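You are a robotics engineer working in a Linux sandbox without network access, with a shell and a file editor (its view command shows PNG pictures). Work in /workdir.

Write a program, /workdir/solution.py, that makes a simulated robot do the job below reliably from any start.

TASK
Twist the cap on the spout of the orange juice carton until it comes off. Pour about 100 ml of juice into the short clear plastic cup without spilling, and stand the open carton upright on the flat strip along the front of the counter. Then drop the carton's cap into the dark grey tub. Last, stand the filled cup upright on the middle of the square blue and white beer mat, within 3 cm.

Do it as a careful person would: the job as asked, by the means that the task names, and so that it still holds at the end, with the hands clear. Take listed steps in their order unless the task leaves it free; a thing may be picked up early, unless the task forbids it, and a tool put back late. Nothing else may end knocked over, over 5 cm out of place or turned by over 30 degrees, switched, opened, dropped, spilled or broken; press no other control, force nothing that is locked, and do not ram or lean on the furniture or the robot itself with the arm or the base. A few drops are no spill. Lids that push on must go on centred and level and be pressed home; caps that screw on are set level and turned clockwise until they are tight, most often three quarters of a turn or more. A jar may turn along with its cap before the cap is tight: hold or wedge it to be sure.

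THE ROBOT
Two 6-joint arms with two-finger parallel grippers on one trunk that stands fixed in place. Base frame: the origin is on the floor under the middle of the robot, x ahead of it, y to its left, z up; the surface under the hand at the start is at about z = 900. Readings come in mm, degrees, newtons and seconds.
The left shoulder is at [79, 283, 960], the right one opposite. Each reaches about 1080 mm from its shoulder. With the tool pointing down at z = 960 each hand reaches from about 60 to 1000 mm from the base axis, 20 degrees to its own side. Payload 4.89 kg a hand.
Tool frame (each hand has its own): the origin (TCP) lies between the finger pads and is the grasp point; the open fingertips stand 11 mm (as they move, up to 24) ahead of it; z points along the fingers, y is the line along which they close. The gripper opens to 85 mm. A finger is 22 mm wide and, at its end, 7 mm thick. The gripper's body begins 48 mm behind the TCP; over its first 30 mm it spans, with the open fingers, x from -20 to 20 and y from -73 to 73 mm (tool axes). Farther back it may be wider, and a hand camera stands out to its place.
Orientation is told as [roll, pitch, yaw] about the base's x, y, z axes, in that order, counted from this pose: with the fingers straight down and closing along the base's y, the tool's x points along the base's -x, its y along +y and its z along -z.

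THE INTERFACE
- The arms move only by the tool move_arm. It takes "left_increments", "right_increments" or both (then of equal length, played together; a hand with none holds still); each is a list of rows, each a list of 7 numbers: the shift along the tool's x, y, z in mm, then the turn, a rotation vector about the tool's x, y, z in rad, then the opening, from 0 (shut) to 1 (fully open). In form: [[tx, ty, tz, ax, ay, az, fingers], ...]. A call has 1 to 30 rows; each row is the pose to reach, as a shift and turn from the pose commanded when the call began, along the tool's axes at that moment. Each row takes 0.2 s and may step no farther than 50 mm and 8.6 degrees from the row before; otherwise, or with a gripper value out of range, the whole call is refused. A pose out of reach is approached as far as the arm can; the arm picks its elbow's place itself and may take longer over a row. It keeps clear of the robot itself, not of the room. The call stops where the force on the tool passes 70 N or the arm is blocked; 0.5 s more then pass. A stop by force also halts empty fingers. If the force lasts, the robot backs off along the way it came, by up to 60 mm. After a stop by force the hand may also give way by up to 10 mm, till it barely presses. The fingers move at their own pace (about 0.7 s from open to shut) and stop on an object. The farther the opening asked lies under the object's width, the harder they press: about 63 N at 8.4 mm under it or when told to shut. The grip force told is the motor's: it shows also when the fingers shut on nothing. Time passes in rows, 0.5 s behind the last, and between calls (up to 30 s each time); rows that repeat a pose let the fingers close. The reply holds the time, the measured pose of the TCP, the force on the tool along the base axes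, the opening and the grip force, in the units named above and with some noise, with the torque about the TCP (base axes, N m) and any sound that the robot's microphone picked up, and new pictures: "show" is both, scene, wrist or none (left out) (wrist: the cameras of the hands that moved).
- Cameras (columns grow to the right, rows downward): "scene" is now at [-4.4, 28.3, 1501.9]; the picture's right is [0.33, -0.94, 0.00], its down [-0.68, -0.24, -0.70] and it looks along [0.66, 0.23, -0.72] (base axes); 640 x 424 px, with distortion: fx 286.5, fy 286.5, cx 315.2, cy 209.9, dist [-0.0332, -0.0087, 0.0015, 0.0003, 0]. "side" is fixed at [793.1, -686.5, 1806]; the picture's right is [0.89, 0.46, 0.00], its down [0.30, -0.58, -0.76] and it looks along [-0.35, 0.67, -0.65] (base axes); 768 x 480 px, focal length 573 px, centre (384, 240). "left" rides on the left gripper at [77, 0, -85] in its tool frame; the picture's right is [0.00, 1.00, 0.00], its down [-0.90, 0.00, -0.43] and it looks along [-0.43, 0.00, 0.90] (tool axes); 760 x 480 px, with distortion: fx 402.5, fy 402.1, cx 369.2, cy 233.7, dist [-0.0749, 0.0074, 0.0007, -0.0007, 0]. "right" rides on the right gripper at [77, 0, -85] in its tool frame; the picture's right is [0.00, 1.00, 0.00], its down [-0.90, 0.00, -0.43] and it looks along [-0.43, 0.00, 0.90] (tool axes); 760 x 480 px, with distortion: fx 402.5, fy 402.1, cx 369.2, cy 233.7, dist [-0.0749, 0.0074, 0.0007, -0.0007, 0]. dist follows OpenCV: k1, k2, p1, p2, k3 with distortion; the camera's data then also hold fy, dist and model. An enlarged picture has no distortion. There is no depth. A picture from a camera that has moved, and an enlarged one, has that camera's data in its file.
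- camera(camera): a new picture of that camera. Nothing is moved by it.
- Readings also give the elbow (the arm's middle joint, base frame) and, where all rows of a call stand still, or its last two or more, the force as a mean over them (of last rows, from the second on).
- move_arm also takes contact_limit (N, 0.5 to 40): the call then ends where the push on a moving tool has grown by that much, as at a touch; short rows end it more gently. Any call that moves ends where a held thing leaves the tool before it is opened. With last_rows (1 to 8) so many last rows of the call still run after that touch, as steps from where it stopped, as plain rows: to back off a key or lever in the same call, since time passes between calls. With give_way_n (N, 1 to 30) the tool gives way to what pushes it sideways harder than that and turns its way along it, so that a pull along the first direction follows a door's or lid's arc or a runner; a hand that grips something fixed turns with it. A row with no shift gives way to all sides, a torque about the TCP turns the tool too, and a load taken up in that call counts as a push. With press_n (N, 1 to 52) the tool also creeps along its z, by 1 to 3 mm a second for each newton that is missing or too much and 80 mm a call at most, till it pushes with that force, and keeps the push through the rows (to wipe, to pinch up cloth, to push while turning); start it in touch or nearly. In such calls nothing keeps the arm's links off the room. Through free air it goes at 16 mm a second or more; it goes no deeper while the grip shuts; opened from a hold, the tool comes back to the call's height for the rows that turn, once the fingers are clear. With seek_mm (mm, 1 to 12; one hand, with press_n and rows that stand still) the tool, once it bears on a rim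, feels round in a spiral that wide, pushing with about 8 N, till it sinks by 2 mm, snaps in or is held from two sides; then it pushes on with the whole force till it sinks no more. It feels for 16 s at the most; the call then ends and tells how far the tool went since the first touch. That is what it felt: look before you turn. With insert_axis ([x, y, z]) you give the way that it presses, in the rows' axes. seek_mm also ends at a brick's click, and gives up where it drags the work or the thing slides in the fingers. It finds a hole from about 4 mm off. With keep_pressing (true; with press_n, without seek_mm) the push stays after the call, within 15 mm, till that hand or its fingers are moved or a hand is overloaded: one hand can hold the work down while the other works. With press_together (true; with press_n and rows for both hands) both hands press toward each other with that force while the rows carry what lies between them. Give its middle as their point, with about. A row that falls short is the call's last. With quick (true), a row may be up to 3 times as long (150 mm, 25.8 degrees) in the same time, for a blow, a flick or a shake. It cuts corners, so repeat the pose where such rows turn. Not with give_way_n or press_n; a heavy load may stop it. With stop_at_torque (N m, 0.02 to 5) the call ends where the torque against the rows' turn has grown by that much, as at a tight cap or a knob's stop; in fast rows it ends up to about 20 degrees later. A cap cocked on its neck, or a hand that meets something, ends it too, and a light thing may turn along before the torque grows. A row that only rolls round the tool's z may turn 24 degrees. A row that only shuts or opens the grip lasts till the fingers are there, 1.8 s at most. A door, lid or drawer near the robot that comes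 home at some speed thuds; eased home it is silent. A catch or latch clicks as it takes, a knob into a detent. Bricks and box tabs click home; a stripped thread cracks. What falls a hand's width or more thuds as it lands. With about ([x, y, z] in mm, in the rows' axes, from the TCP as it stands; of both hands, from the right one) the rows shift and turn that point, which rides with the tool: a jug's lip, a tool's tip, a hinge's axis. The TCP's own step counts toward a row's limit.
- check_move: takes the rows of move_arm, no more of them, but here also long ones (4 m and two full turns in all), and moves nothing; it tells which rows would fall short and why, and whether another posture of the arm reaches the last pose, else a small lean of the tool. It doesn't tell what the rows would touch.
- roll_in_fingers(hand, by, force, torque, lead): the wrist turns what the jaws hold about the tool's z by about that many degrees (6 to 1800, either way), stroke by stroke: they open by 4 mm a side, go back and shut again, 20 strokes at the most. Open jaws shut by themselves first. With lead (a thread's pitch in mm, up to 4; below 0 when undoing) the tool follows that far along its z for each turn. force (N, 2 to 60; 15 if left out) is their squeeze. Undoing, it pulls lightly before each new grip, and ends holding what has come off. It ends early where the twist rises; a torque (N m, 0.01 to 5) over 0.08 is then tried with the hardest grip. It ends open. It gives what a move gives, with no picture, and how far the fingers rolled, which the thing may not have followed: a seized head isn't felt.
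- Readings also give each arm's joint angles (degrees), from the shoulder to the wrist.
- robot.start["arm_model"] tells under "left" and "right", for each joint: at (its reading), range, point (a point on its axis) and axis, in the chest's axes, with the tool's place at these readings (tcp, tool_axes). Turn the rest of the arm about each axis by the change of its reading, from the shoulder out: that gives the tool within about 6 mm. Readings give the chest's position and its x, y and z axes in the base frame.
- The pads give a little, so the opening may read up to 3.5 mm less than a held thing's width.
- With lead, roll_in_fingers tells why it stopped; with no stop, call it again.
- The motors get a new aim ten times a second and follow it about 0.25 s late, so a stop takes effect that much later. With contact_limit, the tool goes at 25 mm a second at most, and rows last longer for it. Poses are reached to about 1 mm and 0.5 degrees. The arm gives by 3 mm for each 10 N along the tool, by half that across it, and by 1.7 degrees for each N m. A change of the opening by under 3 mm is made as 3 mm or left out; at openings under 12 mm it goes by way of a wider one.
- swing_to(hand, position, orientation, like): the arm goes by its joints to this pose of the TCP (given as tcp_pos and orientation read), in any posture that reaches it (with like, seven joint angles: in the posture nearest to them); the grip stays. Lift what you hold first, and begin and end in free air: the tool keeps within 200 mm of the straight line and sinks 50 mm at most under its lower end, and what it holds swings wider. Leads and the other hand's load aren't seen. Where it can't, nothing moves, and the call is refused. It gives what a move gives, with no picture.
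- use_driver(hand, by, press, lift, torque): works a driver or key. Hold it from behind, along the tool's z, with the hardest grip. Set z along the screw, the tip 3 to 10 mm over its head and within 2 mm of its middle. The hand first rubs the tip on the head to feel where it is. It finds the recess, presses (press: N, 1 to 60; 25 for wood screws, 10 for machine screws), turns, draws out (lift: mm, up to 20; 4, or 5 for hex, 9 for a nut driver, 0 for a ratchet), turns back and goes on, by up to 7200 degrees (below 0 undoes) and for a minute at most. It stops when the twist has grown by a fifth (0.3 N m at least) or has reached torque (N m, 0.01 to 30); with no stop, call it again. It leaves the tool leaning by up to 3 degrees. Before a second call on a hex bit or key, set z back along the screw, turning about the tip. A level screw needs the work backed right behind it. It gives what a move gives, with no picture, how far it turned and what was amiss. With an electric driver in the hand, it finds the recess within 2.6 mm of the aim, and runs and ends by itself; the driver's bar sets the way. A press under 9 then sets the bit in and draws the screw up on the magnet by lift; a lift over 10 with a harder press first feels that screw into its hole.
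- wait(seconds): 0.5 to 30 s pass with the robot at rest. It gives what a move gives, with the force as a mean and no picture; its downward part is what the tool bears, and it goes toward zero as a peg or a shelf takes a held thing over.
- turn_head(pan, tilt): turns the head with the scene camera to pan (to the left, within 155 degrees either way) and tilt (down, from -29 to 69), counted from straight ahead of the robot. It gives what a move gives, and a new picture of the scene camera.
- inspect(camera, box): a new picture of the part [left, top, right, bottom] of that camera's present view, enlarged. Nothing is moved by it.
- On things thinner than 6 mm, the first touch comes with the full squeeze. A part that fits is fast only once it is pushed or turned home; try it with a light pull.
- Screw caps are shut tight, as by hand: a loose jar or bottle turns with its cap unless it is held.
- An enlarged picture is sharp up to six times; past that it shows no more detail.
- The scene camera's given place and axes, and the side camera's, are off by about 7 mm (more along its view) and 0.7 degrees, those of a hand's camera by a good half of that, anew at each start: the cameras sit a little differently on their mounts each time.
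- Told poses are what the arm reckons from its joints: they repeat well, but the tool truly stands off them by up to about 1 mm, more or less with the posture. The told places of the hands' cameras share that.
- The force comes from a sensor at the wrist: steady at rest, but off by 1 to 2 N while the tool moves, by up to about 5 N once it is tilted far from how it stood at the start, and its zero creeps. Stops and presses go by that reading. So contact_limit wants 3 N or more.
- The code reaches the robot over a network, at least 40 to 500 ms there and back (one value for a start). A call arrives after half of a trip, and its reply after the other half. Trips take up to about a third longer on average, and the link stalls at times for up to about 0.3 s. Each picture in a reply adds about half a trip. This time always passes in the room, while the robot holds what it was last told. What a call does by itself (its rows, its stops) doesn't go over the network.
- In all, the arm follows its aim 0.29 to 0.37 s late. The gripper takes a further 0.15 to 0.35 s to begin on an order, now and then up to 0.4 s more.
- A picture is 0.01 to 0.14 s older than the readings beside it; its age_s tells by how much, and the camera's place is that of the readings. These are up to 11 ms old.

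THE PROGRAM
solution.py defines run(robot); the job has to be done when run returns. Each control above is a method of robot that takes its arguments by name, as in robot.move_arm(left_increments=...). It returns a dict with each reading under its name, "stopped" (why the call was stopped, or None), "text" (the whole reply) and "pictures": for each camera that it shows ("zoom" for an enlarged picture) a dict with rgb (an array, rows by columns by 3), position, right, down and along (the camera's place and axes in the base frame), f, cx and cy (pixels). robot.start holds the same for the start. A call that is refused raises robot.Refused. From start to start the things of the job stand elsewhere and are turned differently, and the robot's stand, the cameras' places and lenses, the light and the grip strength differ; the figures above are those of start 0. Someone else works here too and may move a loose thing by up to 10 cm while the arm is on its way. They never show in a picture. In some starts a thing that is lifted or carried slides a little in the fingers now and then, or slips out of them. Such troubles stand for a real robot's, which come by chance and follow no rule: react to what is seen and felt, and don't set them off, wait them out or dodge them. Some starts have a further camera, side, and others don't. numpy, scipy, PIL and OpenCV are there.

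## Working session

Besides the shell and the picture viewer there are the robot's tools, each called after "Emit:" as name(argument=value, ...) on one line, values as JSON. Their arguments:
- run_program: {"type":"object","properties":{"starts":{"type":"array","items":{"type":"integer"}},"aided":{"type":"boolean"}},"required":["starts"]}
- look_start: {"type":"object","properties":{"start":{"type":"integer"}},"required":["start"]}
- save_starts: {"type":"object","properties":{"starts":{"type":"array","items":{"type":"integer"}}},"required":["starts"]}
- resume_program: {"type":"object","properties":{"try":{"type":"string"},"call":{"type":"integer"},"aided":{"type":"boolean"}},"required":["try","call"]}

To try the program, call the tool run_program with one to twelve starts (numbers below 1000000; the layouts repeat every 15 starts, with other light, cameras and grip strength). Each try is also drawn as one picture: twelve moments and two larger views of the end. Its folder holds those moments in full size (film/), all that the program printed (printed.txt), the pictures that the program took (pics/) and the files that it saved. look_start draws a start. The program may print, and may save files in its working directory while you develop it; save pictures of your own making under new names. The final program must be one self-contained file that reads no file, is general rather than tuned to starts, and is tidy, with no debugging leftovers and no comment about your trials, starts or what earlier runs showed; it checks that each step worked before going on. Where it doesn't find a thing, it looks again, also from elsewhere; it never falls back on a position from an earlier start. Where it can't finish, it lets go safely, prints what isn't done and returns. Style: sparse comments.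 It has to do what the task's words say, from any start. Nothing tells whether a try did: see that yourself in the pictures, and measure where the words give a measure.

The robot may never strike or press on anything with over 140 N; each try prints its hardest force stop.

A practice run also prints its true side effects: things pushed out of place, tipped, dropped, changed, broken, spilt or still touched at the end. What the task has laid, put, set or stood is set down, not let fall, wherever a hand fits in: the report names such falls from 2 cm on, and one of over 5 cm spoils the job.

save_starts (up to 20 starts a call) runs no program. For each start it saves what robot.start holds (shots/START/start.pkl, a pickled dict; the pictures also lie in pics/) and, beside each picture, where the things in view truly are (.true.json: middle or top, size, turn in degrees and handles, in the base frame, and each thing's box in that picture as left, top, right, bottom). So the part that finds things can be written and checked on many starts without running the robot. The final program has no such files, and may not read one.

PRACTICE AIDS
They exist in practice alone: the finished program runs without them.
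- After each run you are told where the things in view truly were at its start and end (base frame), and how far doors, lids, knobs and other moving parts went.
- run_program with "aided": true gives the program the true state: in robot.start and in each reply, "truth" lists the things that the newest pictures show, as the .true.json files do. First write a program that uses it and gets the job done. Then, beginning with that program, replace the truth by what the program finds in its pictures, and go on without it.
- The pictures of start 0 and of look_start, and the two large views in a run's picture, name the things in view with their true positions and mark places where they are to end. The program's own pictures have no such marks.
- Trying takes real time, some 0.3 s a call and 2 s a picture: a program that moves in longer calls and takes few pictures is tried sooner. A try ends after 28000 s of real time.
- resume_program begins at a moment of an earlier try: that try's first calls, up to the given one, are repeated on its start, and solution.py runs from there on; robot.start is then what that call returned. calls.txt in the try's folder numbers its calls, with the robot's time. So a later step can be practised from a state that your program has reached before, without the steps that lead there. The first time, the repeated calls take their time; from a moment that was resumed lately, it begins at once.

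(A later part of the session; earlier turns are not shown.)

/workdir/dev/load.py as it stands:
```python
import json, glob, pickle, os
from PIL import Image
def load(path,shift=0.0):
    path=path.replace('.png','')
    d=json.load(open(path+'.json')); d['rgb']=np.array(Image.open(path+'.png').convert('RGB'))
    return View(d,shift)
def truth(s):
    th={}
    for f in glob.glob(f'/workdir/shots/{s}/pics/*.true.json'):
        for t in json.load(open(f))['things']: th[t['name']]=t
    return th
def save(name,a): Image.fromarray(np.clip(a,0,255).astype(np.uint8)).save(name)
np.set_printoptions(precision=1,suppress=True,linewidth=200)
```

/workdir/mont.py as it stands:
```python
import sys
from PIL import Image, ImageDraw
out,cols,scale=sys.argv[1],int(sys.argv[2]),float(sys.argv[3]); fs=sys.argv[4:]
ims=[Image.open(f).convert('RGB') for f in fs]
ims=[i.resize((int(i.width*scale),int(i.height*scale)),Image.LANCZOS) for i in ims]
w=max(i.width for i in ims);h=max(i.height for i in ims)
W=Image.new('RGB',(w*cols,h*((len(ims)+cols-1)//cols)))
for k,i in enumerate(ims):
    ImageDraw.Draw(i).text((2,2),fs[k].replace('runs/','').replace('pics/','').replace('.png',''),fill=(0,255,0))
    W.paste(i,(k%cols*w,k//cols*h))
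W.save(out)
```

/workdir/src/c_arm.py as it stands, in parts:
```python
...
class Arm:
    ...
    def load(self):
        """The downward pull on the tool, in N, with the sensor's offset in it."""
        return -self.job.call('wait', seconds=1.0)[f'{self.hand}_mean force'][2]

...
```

```bash
cd /workdir && cut -c1-190 runs/010_start1/printed.txt
```

```text
      = mount_error [ 3.   0.  -7.2] (0.1s)
      = mount_error [ 4.5 -1.7 -1.2] (0.1s)
#1 1.5 turn_head face<survey
      T juice carton [483.0, 145.0, 1016.0] 53.0 0
      T plastic cup [994.0, 248.0, 933.0] -90.0 0
      T lid [483.0, 145.0, 1131.0] 53.0 0
      T scrap tub [375.0, 563.0, 938.0] -152.0 0
      T beer mat [328.0, -134.0, 901.0] -124.0 0
      = find_front (array([296. ,   5.2, 900. ]), array([1., 0., 0.])) (0.0s)
      = find_carton (array([ 501.,  158., 1119.]), np.float64(52.875)) (0.2s)
      = find_tub [374. 574. 975.] (0.4s)
      = find_mat [ 340. -132.  902.] (1.2s)
      = map_ground  (0.0s)
#2 5.7 move_arm travel<rest<survey l [479.3, 450.1, 1269.9] F[0.0, -0.1, 0.3] g85.2/0.1
      T small block [666.0, 460.0, 922.0] -76.0 0
#3 9.8 swing_to swing<rest<survey l [590.2, 460.3, 1250.2] F[-1.1, 3.3, 0.7] g85.2/0.0
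#4 12.6 move_arm travel<rest<survey r [479.6, -450.0, 1269.6] F[0.1, 0.7, 0.0] g85.2/0.0
#5 16.8 swing_to swing<rest<survey r [589.8, -459.8, 1250.6] F[1.1, 0.7, 1.1] g85.2/0.0
#6 16.8 camera scene<look_round<survey
      = find_tub [374. 574. 975.] (0.5s)
      = find_mat [ 340. -132.  902.] (1.2s)
      = map_ground  (0.0s)
      = find_carton (array([ 500.2,  157.5, 1119. ]), np.float64(52.875)) (0.1s)
#7 22.7 move_arm travel<take_carton<ready_carton r [446.3, 86.0, 1197.8] F[1.8, 0.1, 1.6] g85.2/0.0
      = find_carton (array([ 484.2,  148.8, 1119. ]), np.float64(52.875)) (0.1s)
      = find_carton None (0.1s)
#8 25.1 move_arm take_carton<ready_carton r [435.6, 85.0, 1025.2] F[1.6, 1.0, 2.5] g85.2/0.0
      = find_carton (array([ 500.5,  157.8, 1119. ]), np.float64(52.5)) (0.1s)
#9 29.2 move_arm take_carton<ready_carton r [484.3, 148.6, 1025.3] F[1.7, 0.0, 1.6] g85.2/0.1
#10 31.0 move_arm fingers<close_on_carton<take_carton r [484.1, 148.6, 1025.2] F[1.4, 0.06, 1.58] g71.3/0.1
#11 32.7 wait load<close_on_carton<take_carton r [484.1, 148.6, 1025.2] F[1.4, 0.05, 1.6] g71.3/0.0
#12 34.4 move_arm fingers<grip<close_on_carton r [484.3, 148.1, 1025.4] F[2.3, -1.2, 2.26] g66.7/46.2
      T juice carton [483.0, 146.0, 1017.0] 53.0 0
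      T lid [482.0, 146.0, 1131.0] 53.0 0
#13 34.4 camera view<close_on_carton<take_carton
#14 34.4 camera scene<look_round<ready_carton
      = find_tub [374. 574. 975.] (0.5s)
      = find_mat [ 342. -132.  902.] (1.2s)
      = map_ground  (0.0s)
      = route (array([466.6, 121.8, 900. ]), np.float64(0.1855570049834678)) (0.0s)
#15 38.5 move_arm carry_carton<ready_carton r [466.9, 122.5, 1037.0] F[1.9, 0.6, -5.3] g66.5/46.6
      T juice carton [465.0, 120.0, 1028.0] 52.0 1
      T lid [466.0, 120.0, 1143.0] 52.0 1
      = update (array([ 0. , -0.5,  0. ]), 0.97) (0.0s)
#16 40.8 move_arm carry_carton<ready_carton r [460.9, 52.2, 1036.7] F[2.1, 0.7, -5.5] g66.5/46.5
      T juice carton [459.0, 50.0, 1028.0] 49.0 0
      T lid [459.0, 49.0, 1142.0] 49.0 0
      = update (array([-0.5,  0. ,  0. ]), 0.97) (0.0s)
#17 43.0 move_arm carry_carton<ready_carton r [457.1, -17.3, 1037.1] F[1.8, 0.7, -5.2] g66.5/46.3
      T juice carton [455.0, -19.0, 1028.0] 46.0 0
      T lid [456.0, -20.0, 1143.0] 46.0 0
      = update (array([-0.5,  1. ,  0. ]), 0.93) (0.0s)
#18 45.8 move_arm lower_carton<regrip_carton<ready_carton r [456.8, -17.1, 1025.4] F[2.1, 0.8, -2.9] g66.5/46.5 STOP stopped in row 10 (right hand): the force on the tool changed by as much 
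      T juice carton [455.0, -19.0, 1017.0] 46.0 0
      T lid [455.0, -19.0, 1131.0] 46.0 0
#19 47.8 move_arm fingers<release<lower_carton r [456.8, -17.1, 1025.4] F[1.58, 0.24, 1.03] g75.1/0.1
      T juice carton [454.0, -20.0, 1016.0] 46.0 0
      T lid [454.0, -20.0, 1131.0] 46.0 0
#20 48.9 move_arm regrip_carton<ready_carton r [457.5, -16.3, 1025.5] F[1.6, 0.7, 2.1] g75.1/0.0
#21 50.3 move_arm fingers<close_on_carton<regrip_carton r [457.6, -16.3, 1025.4] F[1.58, 0.53, 2.18] g71.3/0.1
#22 51.9 wait load<close_on_carton<regrip_carton r [457.6, -16.3, 1025.4] F[1.56, 0.58, 2.13] g71.3/0.1
#23 53.9 move_arm fingers<grip<close_on_carton r [457.6, -16.7, 1025.5] F[1.71, 0.38, 2.12] g66.5/49.6
      T juice carton [455.0, -20.0, 1017.0] 46.0 0
      T lid [455.0, -20.0, 1131.0] 46.0 0
#24 53.9 camera view<close_on_carton<regrip_carton
#25 53.9 camera scene<look_round<fetch_cup
      = find_tub [374. 574. 975.] (0.5s)
      = find_mat [ 340. -132.  902.] (1.1s)
      = map_ground  (0.0s)
#26 53.9 inspect zoom<cup_guesses<take_cup
      = find_cups [(array([ 819., -173.,  975.]), 0.58), (array([859.,  30., 975.]), 0.56), (array([735.,  18., 975.]), 0.48)] (0.4s)
#27 53.9 inspect zoom<cup_guesses<take_cup
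      = find_cups [(array([1006.,  267.,  975.]), 0.62), (array([862., 235., 975.]), 0.41), (array([716., 237., 975.]), 0.41)] (0.4s)
#28 60.5 move_arm travel<take_cup<fetch_cup l [917.1, 280.5, 1050.1] F[-2.0, 4.3, 0.5] g85.2/0.1
      = find_cups [(array([987., 249., 975.]), 0.77)] (0.0s)
      = fit_rim [987.3 248.9 974.6] (0.2s)
#29 62.4 move_arm take_cup<fetch_cup l [917.8, 259.9, 964.9] F[-1.8, 3.4, -0.1] g85.2/0.0
      = find_cups [(array([985.3, 248.9, 975. ]), 0.81)] (0.0s)
      = fit_rim [988.2 248.2 972.2] (0.2s)
#30 66.6 move_arm take_cup<fetch_cup l [988.3, 248.6, 947.1] F[-2.2, 3.6, -0.5] g85.2/0.0
#31 68.3 move_arm fingers<grip<take_cup l [988.6, 249.2, 947.6] F[-2.26, 3.82, 1.13] g73.2/18.8
      T plastic cup [996.0, 249.0, 933.0] -89.0 0
      = route (array([901.5, 149.8, 900. ]), np.float64(0.2823339180690531)) (0.0s)
#32 69.8 move_arm carry_cup<fetch_cup l [988.4, 248.8, 961.8] F[-2.1, 4.0, 0.1] g73.2/18.8
      T plastic cup [995.0, 249.0, 947.0] -89.0 1
#33 72.6 move_arm carry_cup<fetch_cup l [901.2, 150.4, 962.1] F[-2.3, 4.1, -0.3] g73.2/18.4
      T plastic cup [908.0, 150.0, 947.0] -95.0 1
#34 77.6 move_arm carry_cup<fetch_cup l [566.4, 162.7, 961.6] F[-1.9, 3.8, -0.8] g73.2/19.1
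      T plastic cup [573.0, 160.0, 947.0] -108.0 0
#35 79.8 move_arm stand_cup<fetch_cup l [566.8, 162.6, 952.4] F[-2.4, 3.9, 0.4] g73.2/18.4 STOP stopped in row 8 (left hand): the force on the tool changed by as much as was asked; the comma
      T juice carton [454.0, -20.0, 1016.0] 46.0 0
      T plastic cup [573.0, 160.0, 938.0] -108.0 0
      T lid [454.0, -20.0, 1131.0] 46.0 0
#36 81.6 move_arm fingers<release<stand_cup l [566.8, 162.6, 952.4] F[-2.16, 3.88, 0.07] g85.2/0.1
      T juice carton [454.0, -20.0, 1017.0] 46.0 0
#37 83.8 move_arm stand_cup<fetch_cup l [498.8, 196.7, 974.7] F[-1.8, 4.2, -0.3] g85.2/0.1
      T juice carton [454.0, -20.0, 1016.0] 46.0 0
      = find_cups [(array([569.4, 160.7, 975. ]), 0.55)] (0.0s)
#38 86.7 move_arm travel<rest<fetch_cup l [589.7, 460.4, 1250.3] F[-1.4, 4.1, 0.5] g85.2/0.1
      T juice carton [454.0, -20.0, 1017.0] 46.0 0
#39 90.8 swing_to swing<rest<fetch_cup l [480.3, 450.2, 1270.0] F[-0.2, -0.2, 0.5] g85.2/0.1
      T juice carton [454.0, -20.0, 1016.0] 46.0 0
#40 90.8 inspect zoom<fetch_cup
      = find_cups [(array([584.4, 169.7, 975. ]), 0.72)] (0.0s)
#41 94.4 move_arm travel<unscrew l [457.7, -17.3, 1219.4] F[0.1, 0.0, 0.4] g49.9/0.1
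      T juice carton [455.0, -20.0, 1017.0] 46.0 0
      T lid [455.0, -20.0, 1131.0] 46.0 0
#42 95.8 move_arm unscrew l [457.3, -15.8, 1175.6] F[0.0, 0.1, 0.6] g49.9/0.2
      T juice carton [455.0, -20.0, 1016.0] 46.0 0
      = find_caps [array([ 453.4,  -20.5, 1131. ])] (0.0s)
#43 96.8 move_arm unscrew l [453.6, -20.2, 1166.3] F[0.2, 0.0, 0.5] g49.9/0.1
#44 98.3 move_arm unscrew l [453.8, -21.4, 1147.6] F[0.3, -0.2, 0.1] g49.9/0.2
#45 122.0 roll_in_fingers unscrew l [453.5, -20.1, 1156.2] F[-0.7, -0.8, -0.2] g27.1/66.2 STOP it has come off its thread and is still held
      T lid [454.0, -20.0, 1139.0] 26.0 0
#46 123.4 move_arm unscrew l [453.6, -20.2, 1170.6] F[0.3, -0.4, 0.1] g27.1/40.6
      T lid [454.0, -20.0, 1154.0] 26.0 0
#47 129.2 move_arm park_cap<unscrew l [501.2, 433.8, 1020.0] F[-0.3, 0.0, 0.0] g26.9/40.6
      T juice carton [454.0, -20.0, 1016.0] 46.0 0
      T lid [502.0, 434.0, 1003.0] -82.0 0
#48 132.9 move_arm park_cap<unscrew l [502.0, 433.8, 945.1] F[0.1, -0.6, 0.5] g26.9/40.2
      T juice carton [455.0, -20.0, 1016.0] 46.0 0
      T lid [503.0, 435.0, 928.0] -82.0 0
#49 132.9 camera view<carton_slid<pour
      T lid [502.0, 435.0, 928.0] -82.0 0
      = update (array([ 0. , -0.5,  0. ]), 0.97) (0.0s)
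#50 132.9 inspect zoom<cup_guesses<pour
      = find_cups [(array([569.4, 160.7, 975. ]), 0.68), (array([525.4, 228.7, 975. ]), 0.43), (array([614.4, 227.7, 975. ]), 0.42)] (0.1s)
      = route (array([665.4,  42. , 900. ]), np.float64(0.8328023097449081)) (0.0s)
#51 136.3 move_arm carry_carton<pour r [561.5, 12.9, 1037.1] F[1.3, 1.0, -5.1] g66.7/40.7
      T juice carton [559.0, 10.0, 1028.0] 47.0 0
      T lid [503.0, 435.0, 928.0] -82.0 0
      = update (array([0., 0., 0.]), 0.98) (0.0s)
#52 139.0 move_arm carry_carton<pour r [664.9, 42.8, 1036.7] F[0.9, 0.5, -5.5] g66.7/40.3
      T juice carton [662.0, 39.0, 1028.0] 49.0 0
      = update (array([0., 0., 0.]), 0.97) (0.0s)
#53 141.1 move_arm carry_carton<pour r [657.1, 84.4, 1036.6] F[1.7, 0.3, -5.4] g66.7/40.6
      T juice carton [654.0, 81.0, 1028.0] 49.0 0
      = update (array([0., 0., 0.]), 0.97) (0.0s)
#54 142.8 wait load<pour r [657.1, 84.3, 1036.8] F[1.75, 0.09, -5.25] g66.7/40.4
      = spill_tilt (8.08, 75.4) (0.0s)
#55 142.8 inspect zoom<watch_cup<pour
      = find_cups [(array([569.4, 160.7, 975. ]), 0.57)] (0.0s)
      = watch_cup tilt 0.00 depth -25.0 ml 0.0 (0.0s)
#56 147.2 move_arm tilt_carton<pour r [650.7, 89.4, 1006.6] F[1.5, 0.6, -4.6] g66.7/41.5
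      T juice carton [657.0, 78.0, 999.0] 57.0 58
      = update (array([-3.7, -2.6, 11.6]), np.float64(0.66)) (0.3s)
#57 149.4 move_arm tilt_carton<pour r [668.8, 106.2, 1003.8] F[1.8, 0.6, -5.5] g66.7/41.2
      T juice carton [679.0, 93.0, 999.0] 59.0 73
      = update (array([-6.2, -1. , 12.9]), np.float64(0.6)) (0.3s)
#58 149.4 inspect zoom<watch_cup<dose
      T juice carton [679.0, 93.0, 998.0] 59.0 73
      = find_cups [(array([568.4, 160.7, 975. ]), 0.51)] (0.0s)
      = watch_cup tilt 73.39 depth -25.0 ml 0.0 (0.0s)
#59 151.0 move_arm tilt_carton<dose<pour r [667.3, 107.6, 1004.8] F[1.7, 0.4, -5.2] g66.7/41.1
      T juice carton [677.0, 94.0, 1000.0] 59.0 75
      = update (array([-6.2, -0.5, 12.9]), 0.61) (0.3s)
#60 151.0 inspect zoom<watch_cup<dose
      = find_cups [(array([568.4, 160.7, 975. ]), 0.5)] (0.0s)
      = watch_cup tilt 74.89 depth -25.0 ml 0.0 (0.0s)
#61 152.6 move_arm tilt_carton<dose<pour r [667.8, 107.8, 1007.0] F[1.3, 0.6, -5.6] g66.7/41.5
      T juice carton [677.0, 94.0, 1003.0] 59.0 77
      = update (array([-6.2, -1. , 12.9]), 0.6) (0.3s)
#62 152.6 inspect zoom<watch_cup<dose
      = find_cups [(array([568.4, 160.7, 975. ]), 0.5)] (0.0s)
      = watch_cup tilt 76.39 depth -25.0 ml 0.0 (0.0s)
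#63 154.2 move_arm tilt_carton<dose<pour r [667.8, 107.8, 1008.6] F[1.6, 0.5, -5.3] g66.7/41.1
      T juice carton [678.0, 94.0, 1005.0] 59.0 78
      = update (array([-6.2, -1. , 12.9]), 0.59) (0.3s)
#64 154.2 inspect zoom<watch_cup<dose
      = find_cups [(array([568.4, 160.7, 975. ]), 0.5)] (0.0s)
      = watch_cup tilt 77.89 depth -25.0 ml 0.0 (0.0s)
#65 155.8 move_arm tilt_carton<dose<pour r [667.9, 107.9, 1009.2] F[1.6, 1.1, -5.8] g66.7/41.4
      T juice carton [678.0, 94.0, 1006.0] 59.0 79
      = update (array([-6.2, -1. , 12.9]), 0.57) (0.3s)
#66 155.8 inspect zoom<watch_cup<dose
      = find_cups [(array([568.4, 160.7, 975. ]), 0.49)] (0.0s)
      = watch_cup tilt 79.39 depth -25.0 ml 0.0 (0.0s)
#67 157.4 move_arm tilt_carton<dose<pour r [668.5, 106.9, 1011.3] F[1.8, 0.5, -5.5] g66.7/41.3
      T juice carton [678.0, 93.0, 1008.0] 59.0 81
      = update (array([-6.2, -0.5, 12.9]), 0.61) (0.3s)
#68 157.4 inspect zoom<watch_cup<dose
      T juice carton [678.0, 93.0, 1009.0] 59.0 81
      = find_cups [(array([568.4, 160.7, 975. ]), 0.47)] (0.0s)
      = watch_cup tilt 80.89 depth -11.75 ml 0.0 (0.0s)
#69 159.0 move_arm tilt_carton<dose<pour r [668.3, 107.0, 1012.8] F[1.6, 0.8, -5.9] g66.7/41.4
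      T juice carton [678.0, 93.0, 1010.0] 59.0 82
      = update (array([-6.2, -0.5, 12.9]), 0.59) (0.3s)
#70 159.0 inspect zoom<watch_cup<dose
      = find_cups [(array([567.4, 160.7, 975. ]), 0.4)] (0.0s)
      = watch_cup tilt 82.02 depth -1.25 ml 0.0 (0.0s)
#71 160.6 move_arm tilt_carton<dose<pour r [668.4, 107.0, 1014.2] F[1.7, 0.5, -5.2] g66.7/41.2
      T juice carton [678.0, 93.0, 1012.0] 59.0 83
      = update (array([-6.2, -0.5, 12.9]), 0.59) (0.3s)
#72 160.6 inspect zoom<watch_cup<dose
      = find_cups [(array([567.4, 160.7, 975. ]), 0.41)] (0.0s)
      = watch_cup tilt 83.14 depth 11.875 ml 27.0 (0.0s)
#73 162.3 move_arm tilt_carton<dose<pour r [668.5, 107.1, 1014.2] F[1.8, 0.6, -4.9] g66.7/41.3
      = update (array([-6.2, -0.5, 12.9]), 0.59) (0.3s)
#74 162.3 inspect zoom<watch_cup<dose
      = find_cups [(array([567.4, 160.7, 975. ]), 0.4)] (0.0s)
      = watch_cup tilt 83.43 depth 18.0 ml 42.3 (0.0s)
#75 163.8 move_arm tilt_carton<dose<pour r [668.6, 107.1, 1014.0] F[1.7, 0.7, -4.6] g66.7/41.2
      T juice carton [679.0, 93.0, 1012.0] 59.0 84
      = update (array([-7.1, -2.3, 11.4]), np.float64(0.65)) (0.3s)
#76 163.8 inspect zoom<watch_cup<dose
      = find_cups [(array([567.4, 160.7, 975. ]), 0.36)] (0.0s)
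      = watch_cup tilt 83.65 depth 22.125 ml 53.2 (0.0s)
#77 165.5 move_arm tilt_carton<dose<pour r [668.7, 107.0, 1014.9] F[1.8, 0.4, -4.7] g66.7/41.1
      T juice carton [679.0, 93.0, 1013.0] 59.0 84
      = update (array([-6.2, -0.5, 12.9]), 0.61) (0.3s)
#78 165.5 inspect zoom<watch_cup<dose
      = find_cups [(array([567.4, 160.7, 975. ]), 0.38)] (0.0s)
      = watch_cup tilt 83.91 depth 25.125 ml 61.5 (0.0s)
#79 167.0 move_arm tilt_carton<dose<pour r [668.2, 106.9, 1015.0] F[1.9, 0.9, -4.3] g66.7/41.0
      T juice carton [678.0, 93.0, 1013.0] 59.0 84
      = update (array([-5.2, -1. , 12.9]), 0.56) (0.3s)
#80 167.0 inspect zoom<watch_cup<dose
      = find_cups [(array([567.4, 160.7, 975. ]), 0.36)] (0.0s)
      = watch_cup tilt 84.32 depth 28.0 ml 69.6 (0.0s)
#81 168.8 move_arm tilt_carton<dose<pour r [668.3, 107.0, 1015.9] F[1.5, 0.6, -4.9] g66.7/40.9
      T juice carton [678.0, 93.0, 1014.0] 59.0 85
      = update (array([-6.2, -0.5, 12.9]), 0.56) (0.3s)
#82 168.8 inspect zoom<watch_cup<dose
      = find_cups [(array([567.4, 160.7, 975. ]), 0.37)] (0.0s)
      = watch_cup tilt 84.62 depth 32.0 ml 81.3 (0.0s)
#83 170.4 move_arm tilt_carton<dose<pour r [668.3, 107.0, 1016.0] F[1.8, 0.4, -4.7] g66.7/41.2
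      = update (array([-6.2, -0.5, 12.9]), 0.57) (0.3s)
#84 170.4 inspect zoom<watch_cup<dose
      = find_cups [(array([567.4, 160.7, 975. ]), 0.37)] (0.0s)
      = watch_cup tilt 84.67 depth 35.0 ml 90.3 (0.0s)
#85 172.2 move_arm tilt_carton<pour r [667.6, 107.7, 1009.1] F[2.1, 0.3, -3.7] g66.7/40.8
      T juice carton [678.0, 94.0, 1005.0] 59.0 78
      = update (array([-6.2,  0. , 12.9]), 0.58) (0.3s)
#86 174.7 wait pour r [667.8, 107.7, 1009.1] F[1.75, 0.33, -3.74] g66.7/40.9
#87 174.7 inspect zoom<watch_cup<pour
      = find_cups [(array([567.4, 160.7, 975. ]), 0.46)] (0.0s)
      = watch_cup tilt 78.67 depth 37.625 ml 98.5 (0.0s)
#88 180.1 move_arm tilt_carton<pour r [673.4, 103.3, 1047.7] F[1.5, 0.2, -4.0] g66.7/41.3
      T juice carton [671.0, 100.0, 1031.0] 49.0 10
      = update (array([-6.2, -0.5, 12.9]), 0.66) (0.3s)
Poured about 99 ml.
#89 180.1 camera scene<look_round<put_carton_back
      = find_tub [362. 558. 975.] (0.5s)
      = find_mat [ 330. -136.  902.] (1.1s)
      = map_ground  (0.0s)
      = route (array([764.6, 282.9, 900. ]), np.float64(0.36881198514361246)) (0.0s)
#90 186.1 move_arm carry_carton<put_carton_back r [718.7, 193.0, 1036.7] F[1.2, 0.3, -3.5] g66.7/40.8
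      T juice carton [716.0, 190.0, 1018.0] 51.0 4
      = update (array([-8.7,  1.5,  6.5]), np.float64(0.71)) (0.3s)
#91 189.1 move_arm carry_carton<put_carton_back r [764.9, 283.1, 1037.3] F[1.5, 0.5, -4.3] g66.5/40.6
      T juice carton [762.0, 280.0, 1018.0] 54.0 5
      = update (array([-8.7,  1.5,  6.5]), 0.7) (0.3s)
#92 192.2 move_arm carry_carton<put_carton_back r [649.9, 290.6, 1038.2] F[1.9, 0.4, -4.2] g66.5/40.4
      T juice carton [648.0, 287.0, 1019.0] 57.0 4
      = update (array([-8.7,  1. ,  6.5]), 0.67) (0.3s)
#93 195.4 move_arm carry_carton<put_carton_back r [535.1, 298.9, 1037.8] F[2.0, 0.7, -3.9] g66.5/40.3
      T juice carton [533.0, 295.0, 1019.0] 60.0 4
      T lid [502.0, 435.0, 928.0] -82.0 0
      = update (array([-8.7,  1.5,  6.5]), 0.72) (0.3s)
#94 198.5 move_arm carry_carton<put_carton_back r [420.8, 307.2, 1037.2] F[1.8, 0.4, -4.0] g66.5/40.5
      T juice carton [419.0, 304.0, 1018.0] 63.0 4
      = update (array([-8.7,  1.5,  6.5]), 0.75) (0.3s)
#95 200.8 move_arm lower_carton<regrip_carton<carry_carton r [421.0, 308.2, 1042.1] F[1.5, 0.5, -4.4] g66.5/40.4
      T juice carton [418.0, 303.0, 1024.0] 64.0 2
      T lid [503.0, 435.0, 928.0] -82.0 0
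#96 203.0 move_arm lower_carton<regrip_carton<carry_carton r [421.7, 307.8, 1035.4] F[1.4, 0.4, -1.2] g66.5/40.5 STOP stopped in row 8 (right hand): the force on the tool changed by as much 
      T juice carton [419.0, 303.0, 1017.0] 64.0 2
#97 204.7 move_arm fingers<release<lower_carton r [421.7, 307.8, 1035.5] F[1.47, 0.91, 0.86] g75.1/0.0
      T juice carton [417.0, 300.0, 1016.0] 64.0 0
      T lid [502.0, 435.0, 928.0] -82.0 0
#98 206.1 move_arm regrip_carton<carry_carton<put_carton_back r [420.7, 307.8, 1024.8] F[1.8, 0.6, 2.5] g75.1/0.1
#99 207.7 move_arm fingers<close_on_carton<regrip_carton r [420.8, 307.7, 1024.7] F[1.58, 0.58, 2.45] g71.3/0.1
#100 209.3 wait load<close_on_carton<regrip_carton r [420.8, 307.7, 1024.7] F[1.58, 0.58, 2.46] g71.3/0.0
#101 211.9 move_arm fingers<grip<close_on_carton r [420.9, 307.7, 1024.9] F[2.07, -0.75, 2.76] g66.7/40.6
      T juice carton [417.0, 300.0, 1017.0] 64.0 0
#102 211.9 camera view<close_on_carton<regrip_carton
#103 213.4 move_arm lower_carton<put_carton_back r [421.0, 307.5, 1024.8] F[2.3, -0.1, 2.7] g66.5/40.5 STOP stopped in row 2 (right hand): the force on the tool changed by as much as was ask
#104 215.2 move_arm fingers<release<lower_carton r [421.3, 308.5, 1024.9] F[1.8, 0.2, 2.37] g75.1/0.2
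      T juice carton [417.0, 300.0, 1016.0] 64.0 0
#105 217.0 move_arm fingers<release<back_off r [421.2, 308.5, 1024.8] F[1.65, 0.4, 2.28] g85.2/0.0
#106 218.8 move_arm back_off<rest<put_carton_back r [392.4, 250.4, 1035.2] F[2.2, 1.1, 1.9] g85.2/0.1
#107 224.7 move_arm travel<rest<put_carton_back r [587.5, -462.0, 1248.1] F[0.5, 0.7, 0.7] g85.2/0.1
#108 224.7 camera scene<search<put_carton_back
      T lid [503.0, 434.0, 928.0] -82.0 0
      = find_carton (array([ 412.,  300., 1119.]), np.float64(64.5)) (0.1s)
      = find_tub [362. 558. 975.] (0.5s)
      = find_mat [ 330. -136.  902.] (1.2s)
      = map_ground  (0.0s)
#109 232.6 move_arm travel<bin_cap l [362.2, 557.4, 1045.0] F[0.2, 0.0, -0.1] g26.9/40.0
      T lid [362.0, 558.0, 1028.0] -60.0 0
      = find_tub [374. 562. 975.] (0.1s)
#110 233.9 move_arm bin_cap l [373.8, 562.7, 1010.2] F[-0.3, -0.4, 0.8] g26.9/40.4
      T lid [374.0, 563.0, 994.0] -59.0 0
#111 236.3 move_arm bin_cap l [373.9, 562.8, 972.2] F[0.4, -0.3, -0.3] g26.9/40.5
      T lid [374.0, 564.0, 956.0] -59.0 0
#112 238.1 move_arm fingers<release<bin_cap l [374.0, 562.9, 972.0] F[0.12, -0.26, -0.09] g40.1/0.1
      T lid [374.0, 564.0, 916.0] -57.0 0
#113 240.0 move_arm bin_cap l [423.8, 585.1, 1044.7] F[-0.6, 0.1, -0.7] g40.1/0.1
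#114 241.9 move_arm fingers<release<back_off l [423.7, 585.1, 1044.8] F[-0.25, -0.04, -0.6] g44.9/0.1
#115 243.4 move_arm back_off<rest<serve_cup l [423.4, 584.3, 1114.6] F[0.0, -0.1, -0.5] g44.9/0.0
#116 245.4 move_arm travel<rest<serve_cup l [480.0, 449.7, 1270.0] F[0.2, 0.3, -0.5] g44.9/0.0
#117 245.4 camera scene<look_round<serve_cup
      = find_tub [362. 558. 975.] (0.5s)
      = find_mat [ 330. -136.  902.] (1.1s)
      = map_ground  (0.0s)
#118 245.4 inspect zoom<cup_guesses<take_cup
      = find_cups [(array([569.4, 160.7, 975. ]), 0.67), (array([615.4, 227.7, 975. ]), 0.43), (array([529.4,  25.7, 975. ]), 0.42)] (0.1s)
#119 251.7 move_arm travel<take_cup<serve_cup r [510.1, 94.1, 1048.6] F[1.4, 0.2, 1.6] g85.2/0.1
      = find_cups [(array([573.4, 162.7, 975. ]), 0.5)] (0.0s)
      = fit_rim [569.5 158.6 980.8] (0.2s)
#120 253.6 move_arm take_cup<serve_cup r [523.9, 106.3, 970.8] F[0.9, 0.3, 1.9] g85.2/0.0
      = find_cups [(array([572.5, 159.6, 975. ]), 0.5)] (0.0s)
      = fit_rim [569.8 157.1 979.3] (0.2s)
#121 257.6 move_arm take_cup<serve_cup r [570.0, 156.9, 954.1] F[1.4, 0.2, 1.8] g85.2/0.0
#122 260.0 move_arm fingers<grip<take_cup r [569.7, 156.5, 954.5] F[0.97, 0.06, 2.1] g73.2/23.0
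      T plastic cup [573.0, 160.0, 938.0] -107.0 0
#123 260.0 camera scene<look_round<serve_cup
      = find_tub [362. 558. 975.] (0.5s)
      = find_mat [ 330. -136.  902.] (1.1s)
      = map_ground  (0.0s)
      = route (array([420.8,  81.2, 900. ]), np.float64(0.4149013029104935)) (0.0s)
#124 263.1 move_arm carry_cup<serve_cup r [569.6, 156.7, 961.3] F[1.3, 0.3, 0.0] g73.2/22.8
      T plastic cup [573.0, 160.0, 944.0] -107.0 0
#125 266.3 move_arm carry_cup<serve_cup r [421.4, 80.8, 962.9] F[1.3, 0.1, -0.3] g73.2/22.1
      T plastic cup [426.0, 83.0, 946.0] -125.0 0
#126 270.3 move_arm carry_cup<serve_cup r [330.8, -136.3, 962.5] F[1.2, 0.9, 0.0] g73.2/22.6
      T plastic cup [336.0, -136.0, 946.0] -150.0 0
#127 270.3 camera scene<look_round<serve_cup
      = find_tub [362. 558. 975.] (0.5s)
      = find_mat None (1.1s)
      = map_ground  (0.0s)
#128 274.3 move_arm stand_cup<serve_cup r [330.9, -136.3, 956.5] F[1.1, 0.5, 1.5] g73.2/22.5 STOP stopped in row 7 (right hand): the force on the tool changed by as much as was asked; the co
      T plastic cup [336.0, -136.0, 940.0] -150.0 0
#129 276.0 move_arm fingers<release<stand_cup r [330.9, -136.3, 956.4] F[1.04, 0.32, 1.34] g85.2/0.1
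#130 278.2 move_arm stand_cup<serve_cup r [256.1, -145.0, 975.4] F[1.0, 0.0, 0.8] g85.2/0.0
      = find_cups [(array([ 337.8, -135.3,  975. ]), 0.6)] (0.0s)
#131 283.3 move_arm travel<rest<serve_cup r [588.7, -462.4, 1248.5] F[0.5, 0.7, 0.6] g85.2/0.1
#132 283.3 inspect zoom<serve_cup
      = find_mat [ 331.8 -137.3  902. ] (0.2s)
      = find_cups [(array([ 337.8, -139.3,  975. ]), 0.67)] (0.0s)
The cup stands 6 mm off the middle of the mat.
Done.
```

View /workdir/runs/010_start1/film.png

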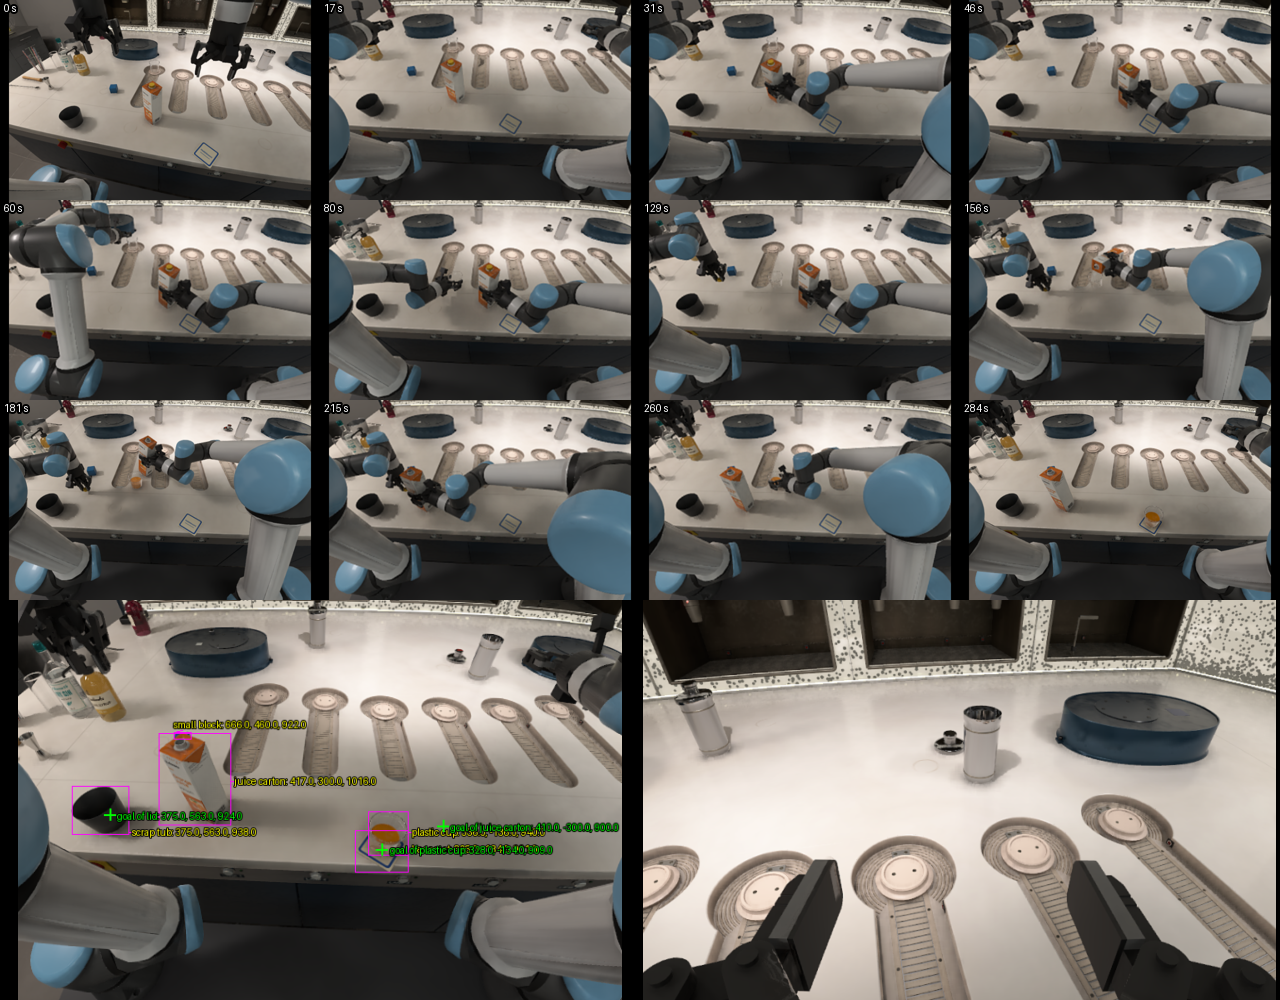

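```bash
cd /workdir && P=runs/010_start1/pics; python3 mont.py /tmp/m1.png 3 0.8 $P/064_zoom.png $P/080_zoom.png $P/083_zoom.png $P/085_zoom.png $P/087_zoom.png $P/091_zoom.png $P/100_zoom.png $P/106_zoom.png $P/156_zoom.png; python3 mont.py /tmp/m2.png 3 0.7 $P/030_right.png $P/063_right.png $P/065_right.png $P/067_right.png $P/095_right.png $P/107_right.png $P/109_right.png $P/143_right.png $P/154_right.png
```

```text
(no output)
```

View /tmp/m1.png

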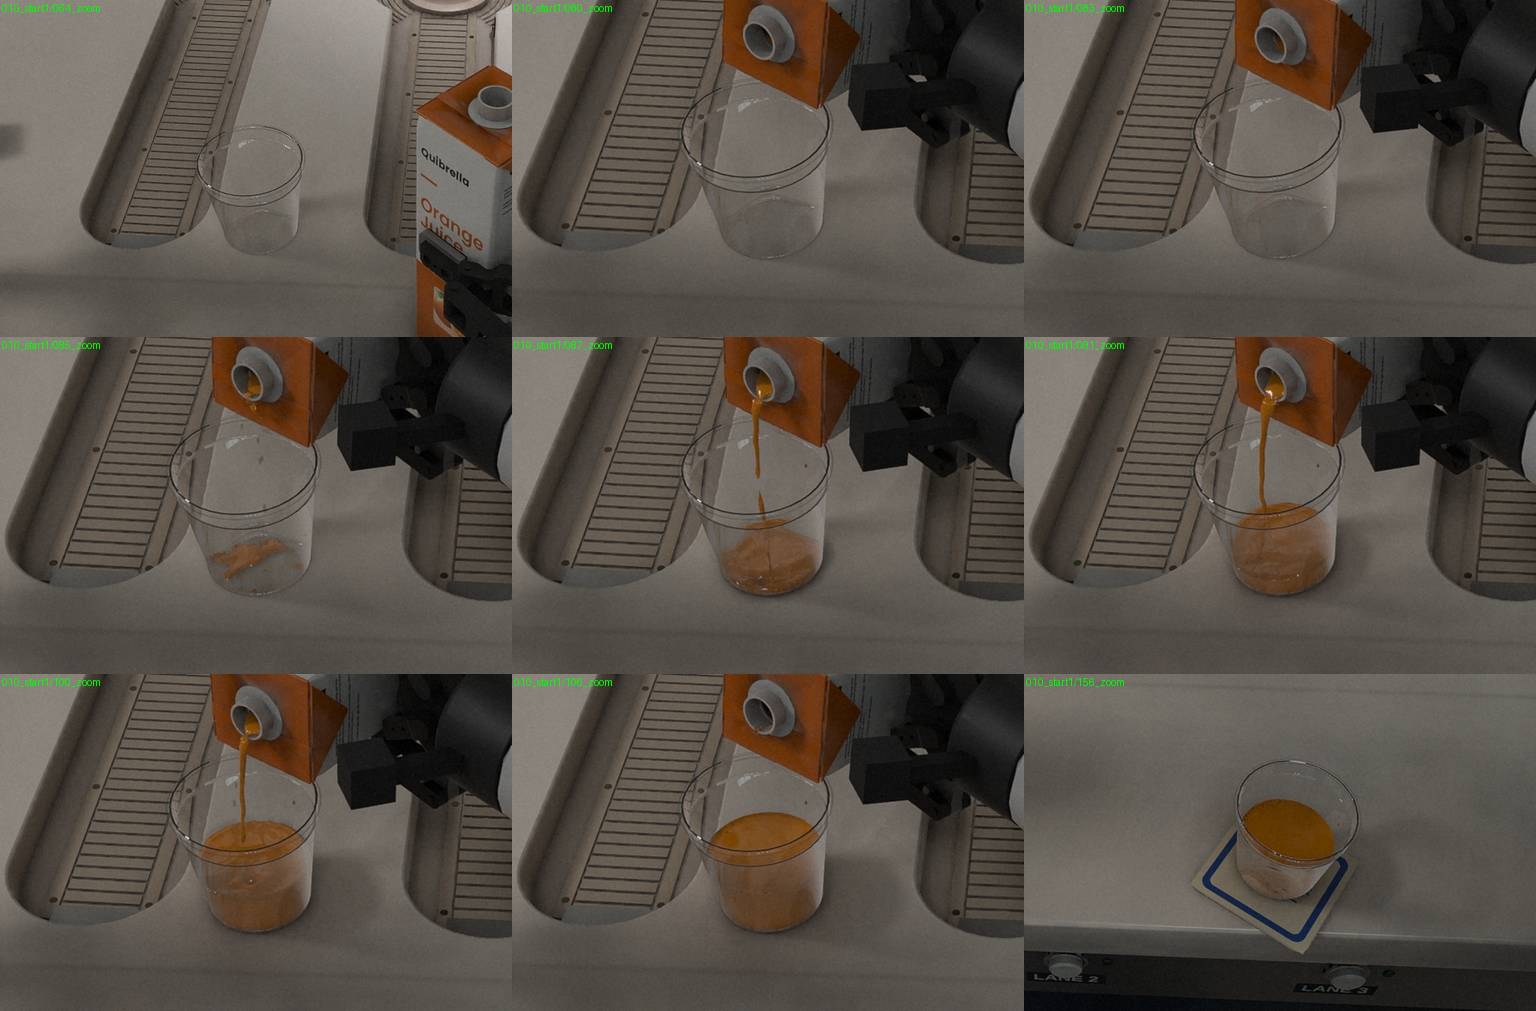

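View /tmp/m2.png

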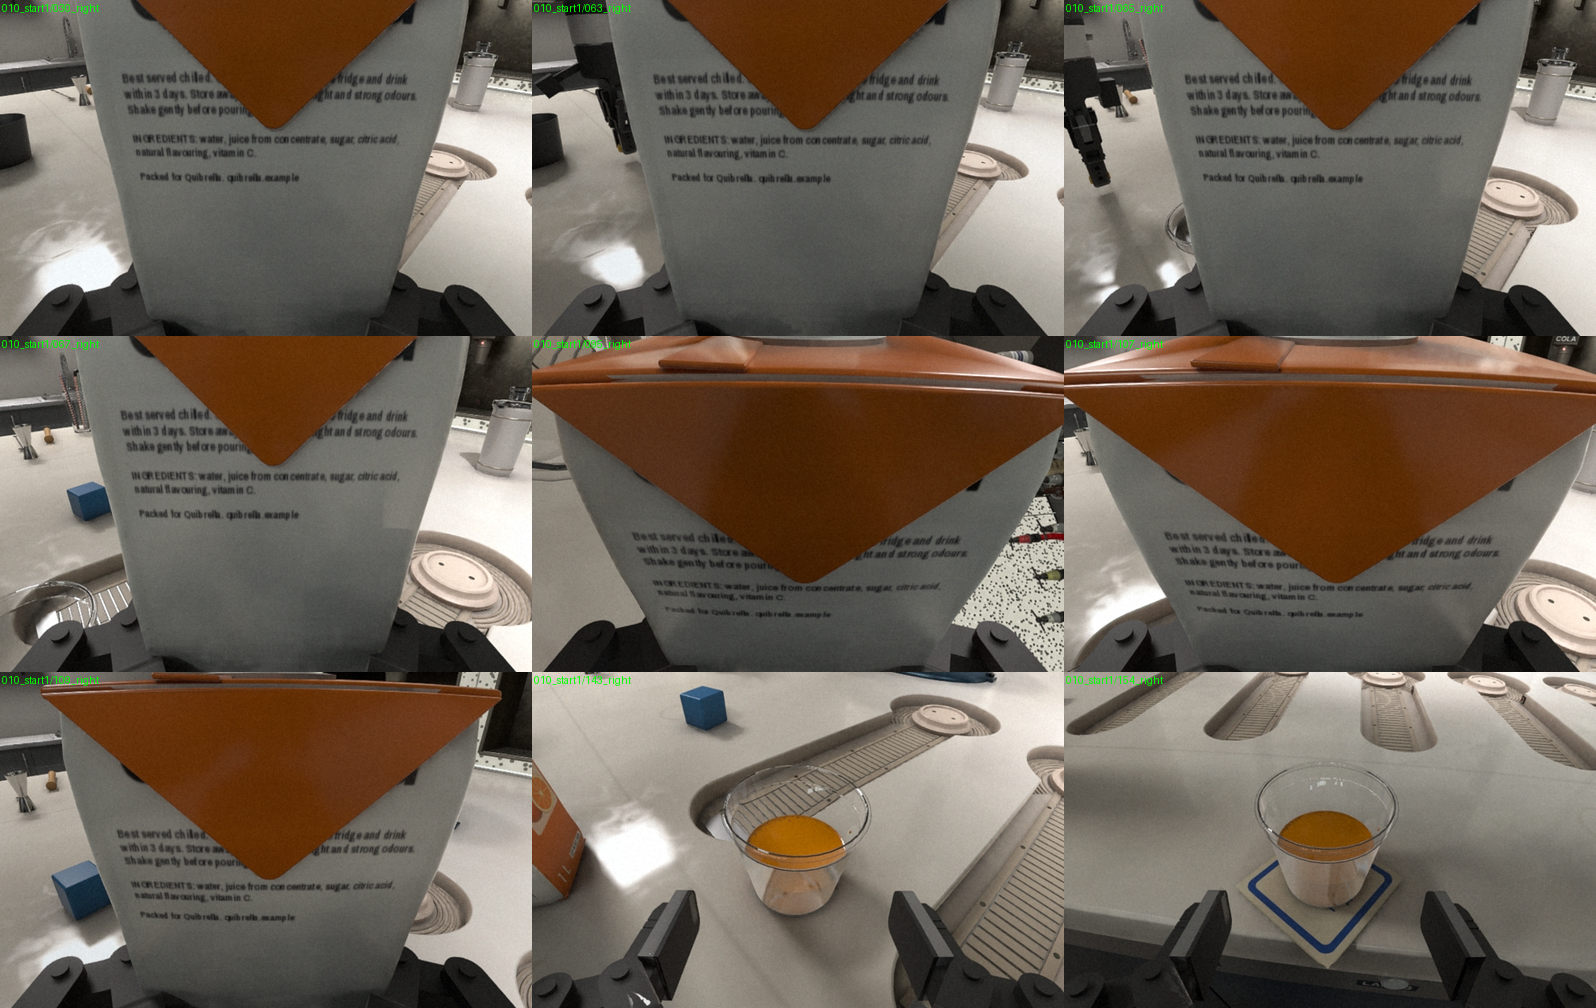

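```bash
cd /workdir && sed -n '28,40p;118,135p' runs/010_start1/calls.txt | cut -c1-150; cat dev/lib.py; ls shots/1 shots/1/pics; python3 -c "
import json
for t in json.load(open('shots/1/pics/000_scene.true.json')): print(t)" | cut -c1-260
```

```text
28 60.5 s move_arm
29 62.4 s move_arm
30 66.6 s move_arm
31 68.3 s move_arm
32 69.8 s move_arm
33 72.6 s move_arm
34 77.6 s move_arm
35 79.8 s move_arm
36 81.6 s move_arm
37 83.8 s move_arm
38 86.7 s move_arm
39 90.8 s swing_to
40 91.0 s inspect
118 247.6 s inspect
119 251.7 s move_arm
120 253.6 s move_arm
121 257.6 s move_arm
122 260.0 s move_arm
123 260.2 s camera
124 263.1 s move_arm
125 266.3 s move_arm
126 270.3 s move_arm
127 270.4 s camera
128 274.3 s move_arm
129 276.0 s move_arm
130 278.2 s move_arm
131 283.3 s move_arm
132 283.4 s inspect
import glob
for f in sorted(glob.glob('/workdir/src/*.py')): exec(open(f).read())
exec(open('/workdir/dev/load.py').read())
shots/1:
pics
start.pkl

shots/1/pics:
000_left.json
000_left.png
000_left.true.json
000_right.json
000_right.png
000_right.true.json
000_scene.json
000_scene.png
000_scene.true.json
000_side.json
000_side.png
000_side.true.json
time_s
things
```

```bash
cd /workdir && python3 -c "
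import json
for c in ('scene','side'):
  for t in json.load(open(f'shots/1/pics/000_{c}.true.json'))['things']: print(t)" | cut -c1-230
cat > dev/weigh.py <<'E'
import numpy as np
from scipy.spatial.transform import Rotation
def run(robot):
    r = robot.start
    r = robot.wait(seconds=0.5)
    hand = 'left' if r['left_gripper_force'] > 5 and r['left_finger_gap'] > 70 else 'right'
    A = Rotation.from_euler('xyz', r[hand+'_orientation'], degrees=True).as_matrix() @ np.diag([-1.,1,-1])
    def mv(dz, o):
        d = A.T @ [0,0,dz]
        return robot.move_arm(**{hand+'_increments': [[*map(float, d*k/3),0,0,0,o] for k in (1,2,3)]})
    def w(tag):
        robot.wait(seconds=0.5)
        r = robot.wait(seconds=2.0); print(tag, r['clock'], r[hand+'_mean force'], r[hand+'_wrist_torque'], r[hand+'_tcp_pos']); return r[hand+'_mean force'][2]
    o = 69.5/85
    res=[]
    mv(0,1); a = w('free')
    for i in range(6):
        mv(0,o); mv(10,o); b = w('held'); mv(-10,o); mv(0,1); c = w('free'); res.append((a+c)/2-b); a=c
    print(np.round(res,3), np.mean(res))
E
cp dev/weigh.py solution.py
```

```text
{'name': 'juice carton', 'centre': [483.0, 145.0, 1016.0], 'size': [69.0, 69.0, 233.0], 'yaw': 53.0, 'tilt': 0, 'foot_top_z': [900.0, 1133.0], 'box': [282, 172, 325, 265]}
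{'name': 'plastic cup', 'centre': [994.0, 248.0, 933.0], 'size': [82.0, 80.0, 75.0], 'yaw': -90.0, 'tilt': 0, 'foot_top_z': [895.0, 970.0], 'box': [297, 127, 320, 153]}
{'name': 'counter front strip', 'top': [410.0, -300.0, 900.0], 'size': [1900.0, 240.0], 'yaw': -90.0}
{'name': 'lid', 'centre': [483.0, 145.0, 1131.0], 'size': [27.0, 27.0, 11.0], 'yaw': 53.0, 'tilt': 0, 'foot_top_z': [1125.0, 1136.0], 'box': [297, 175, 310, 187]}
{'name': 'scrap tub', 'centre': [375.0, 563.0, 938.0], 'size': [104.0, 101.0, 75.0], 'yaw': -152.0, 'tilt': 0, 'foot_top_z': [900.0, 975.0], 'box': [106, 224, 158, 272]}
{'name': 'beer mat', 'centre': [328.0, -134.0, 901.0], 'size': [94.0, 94.0, 2.0], 'yaw': -124.0, 'tilt': 0, 'foot_top_z': [900.0, 902.0], 'box': [388, 298, 449, 357]}
{'name': 'juice carton', 'centre': [483.0, 145.0, 1016.0], 'size': [69.0, 69.0, 233.0], 'yaw': 53.0, 'tilt': 0, 'foot_top_z': [900.0, 1133.0], 'box': [399, 196, 438, 301]}
{'name': 'plastic cup', 'centre': [994.0, 248.0, 933.0], 'size': [82.0, 80.0, 75.0], 'yaw': -90.0, 'tilt': 0, 'foot_top_z': [895.0, 970.0], 'box': [635, 379, 695, 442]}
{'name': 'counter front strip', 'top': [410.0, -300.0, 900.0], 'size': [1900.0, 240.0], 'yaw': -90.0}
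{'name': 'lid', 'centre': [483.0, 145.0, 1131.0], 'size': [27.0, 27.0, 11.0], 'yaw': 53.0, 'tilt': 0, 'foot_top_z': [1125.0, 1136.0], 'box': [412, 196, 426, 208]}
{'name': 'scrap tub', 'centre': [375.0, 563.0, 938.0], 'size': [104.0, 101.0, 75.0], 'yaw': -152.0, 'tilt': 0, 'foot_top_z': [900.0, 975.0], 'box': [493, 167, 534, 211]}
{'name': 'beer mat', 'centre': [328.0, -134.0, 901.0], 'size': [94.0, 94.0, 2.0], 'yaw': -124.0, 'tilt': 0, 'foot_top_z': [900.0, 902.0], 'box': [241, 290, 290, 324]}
```

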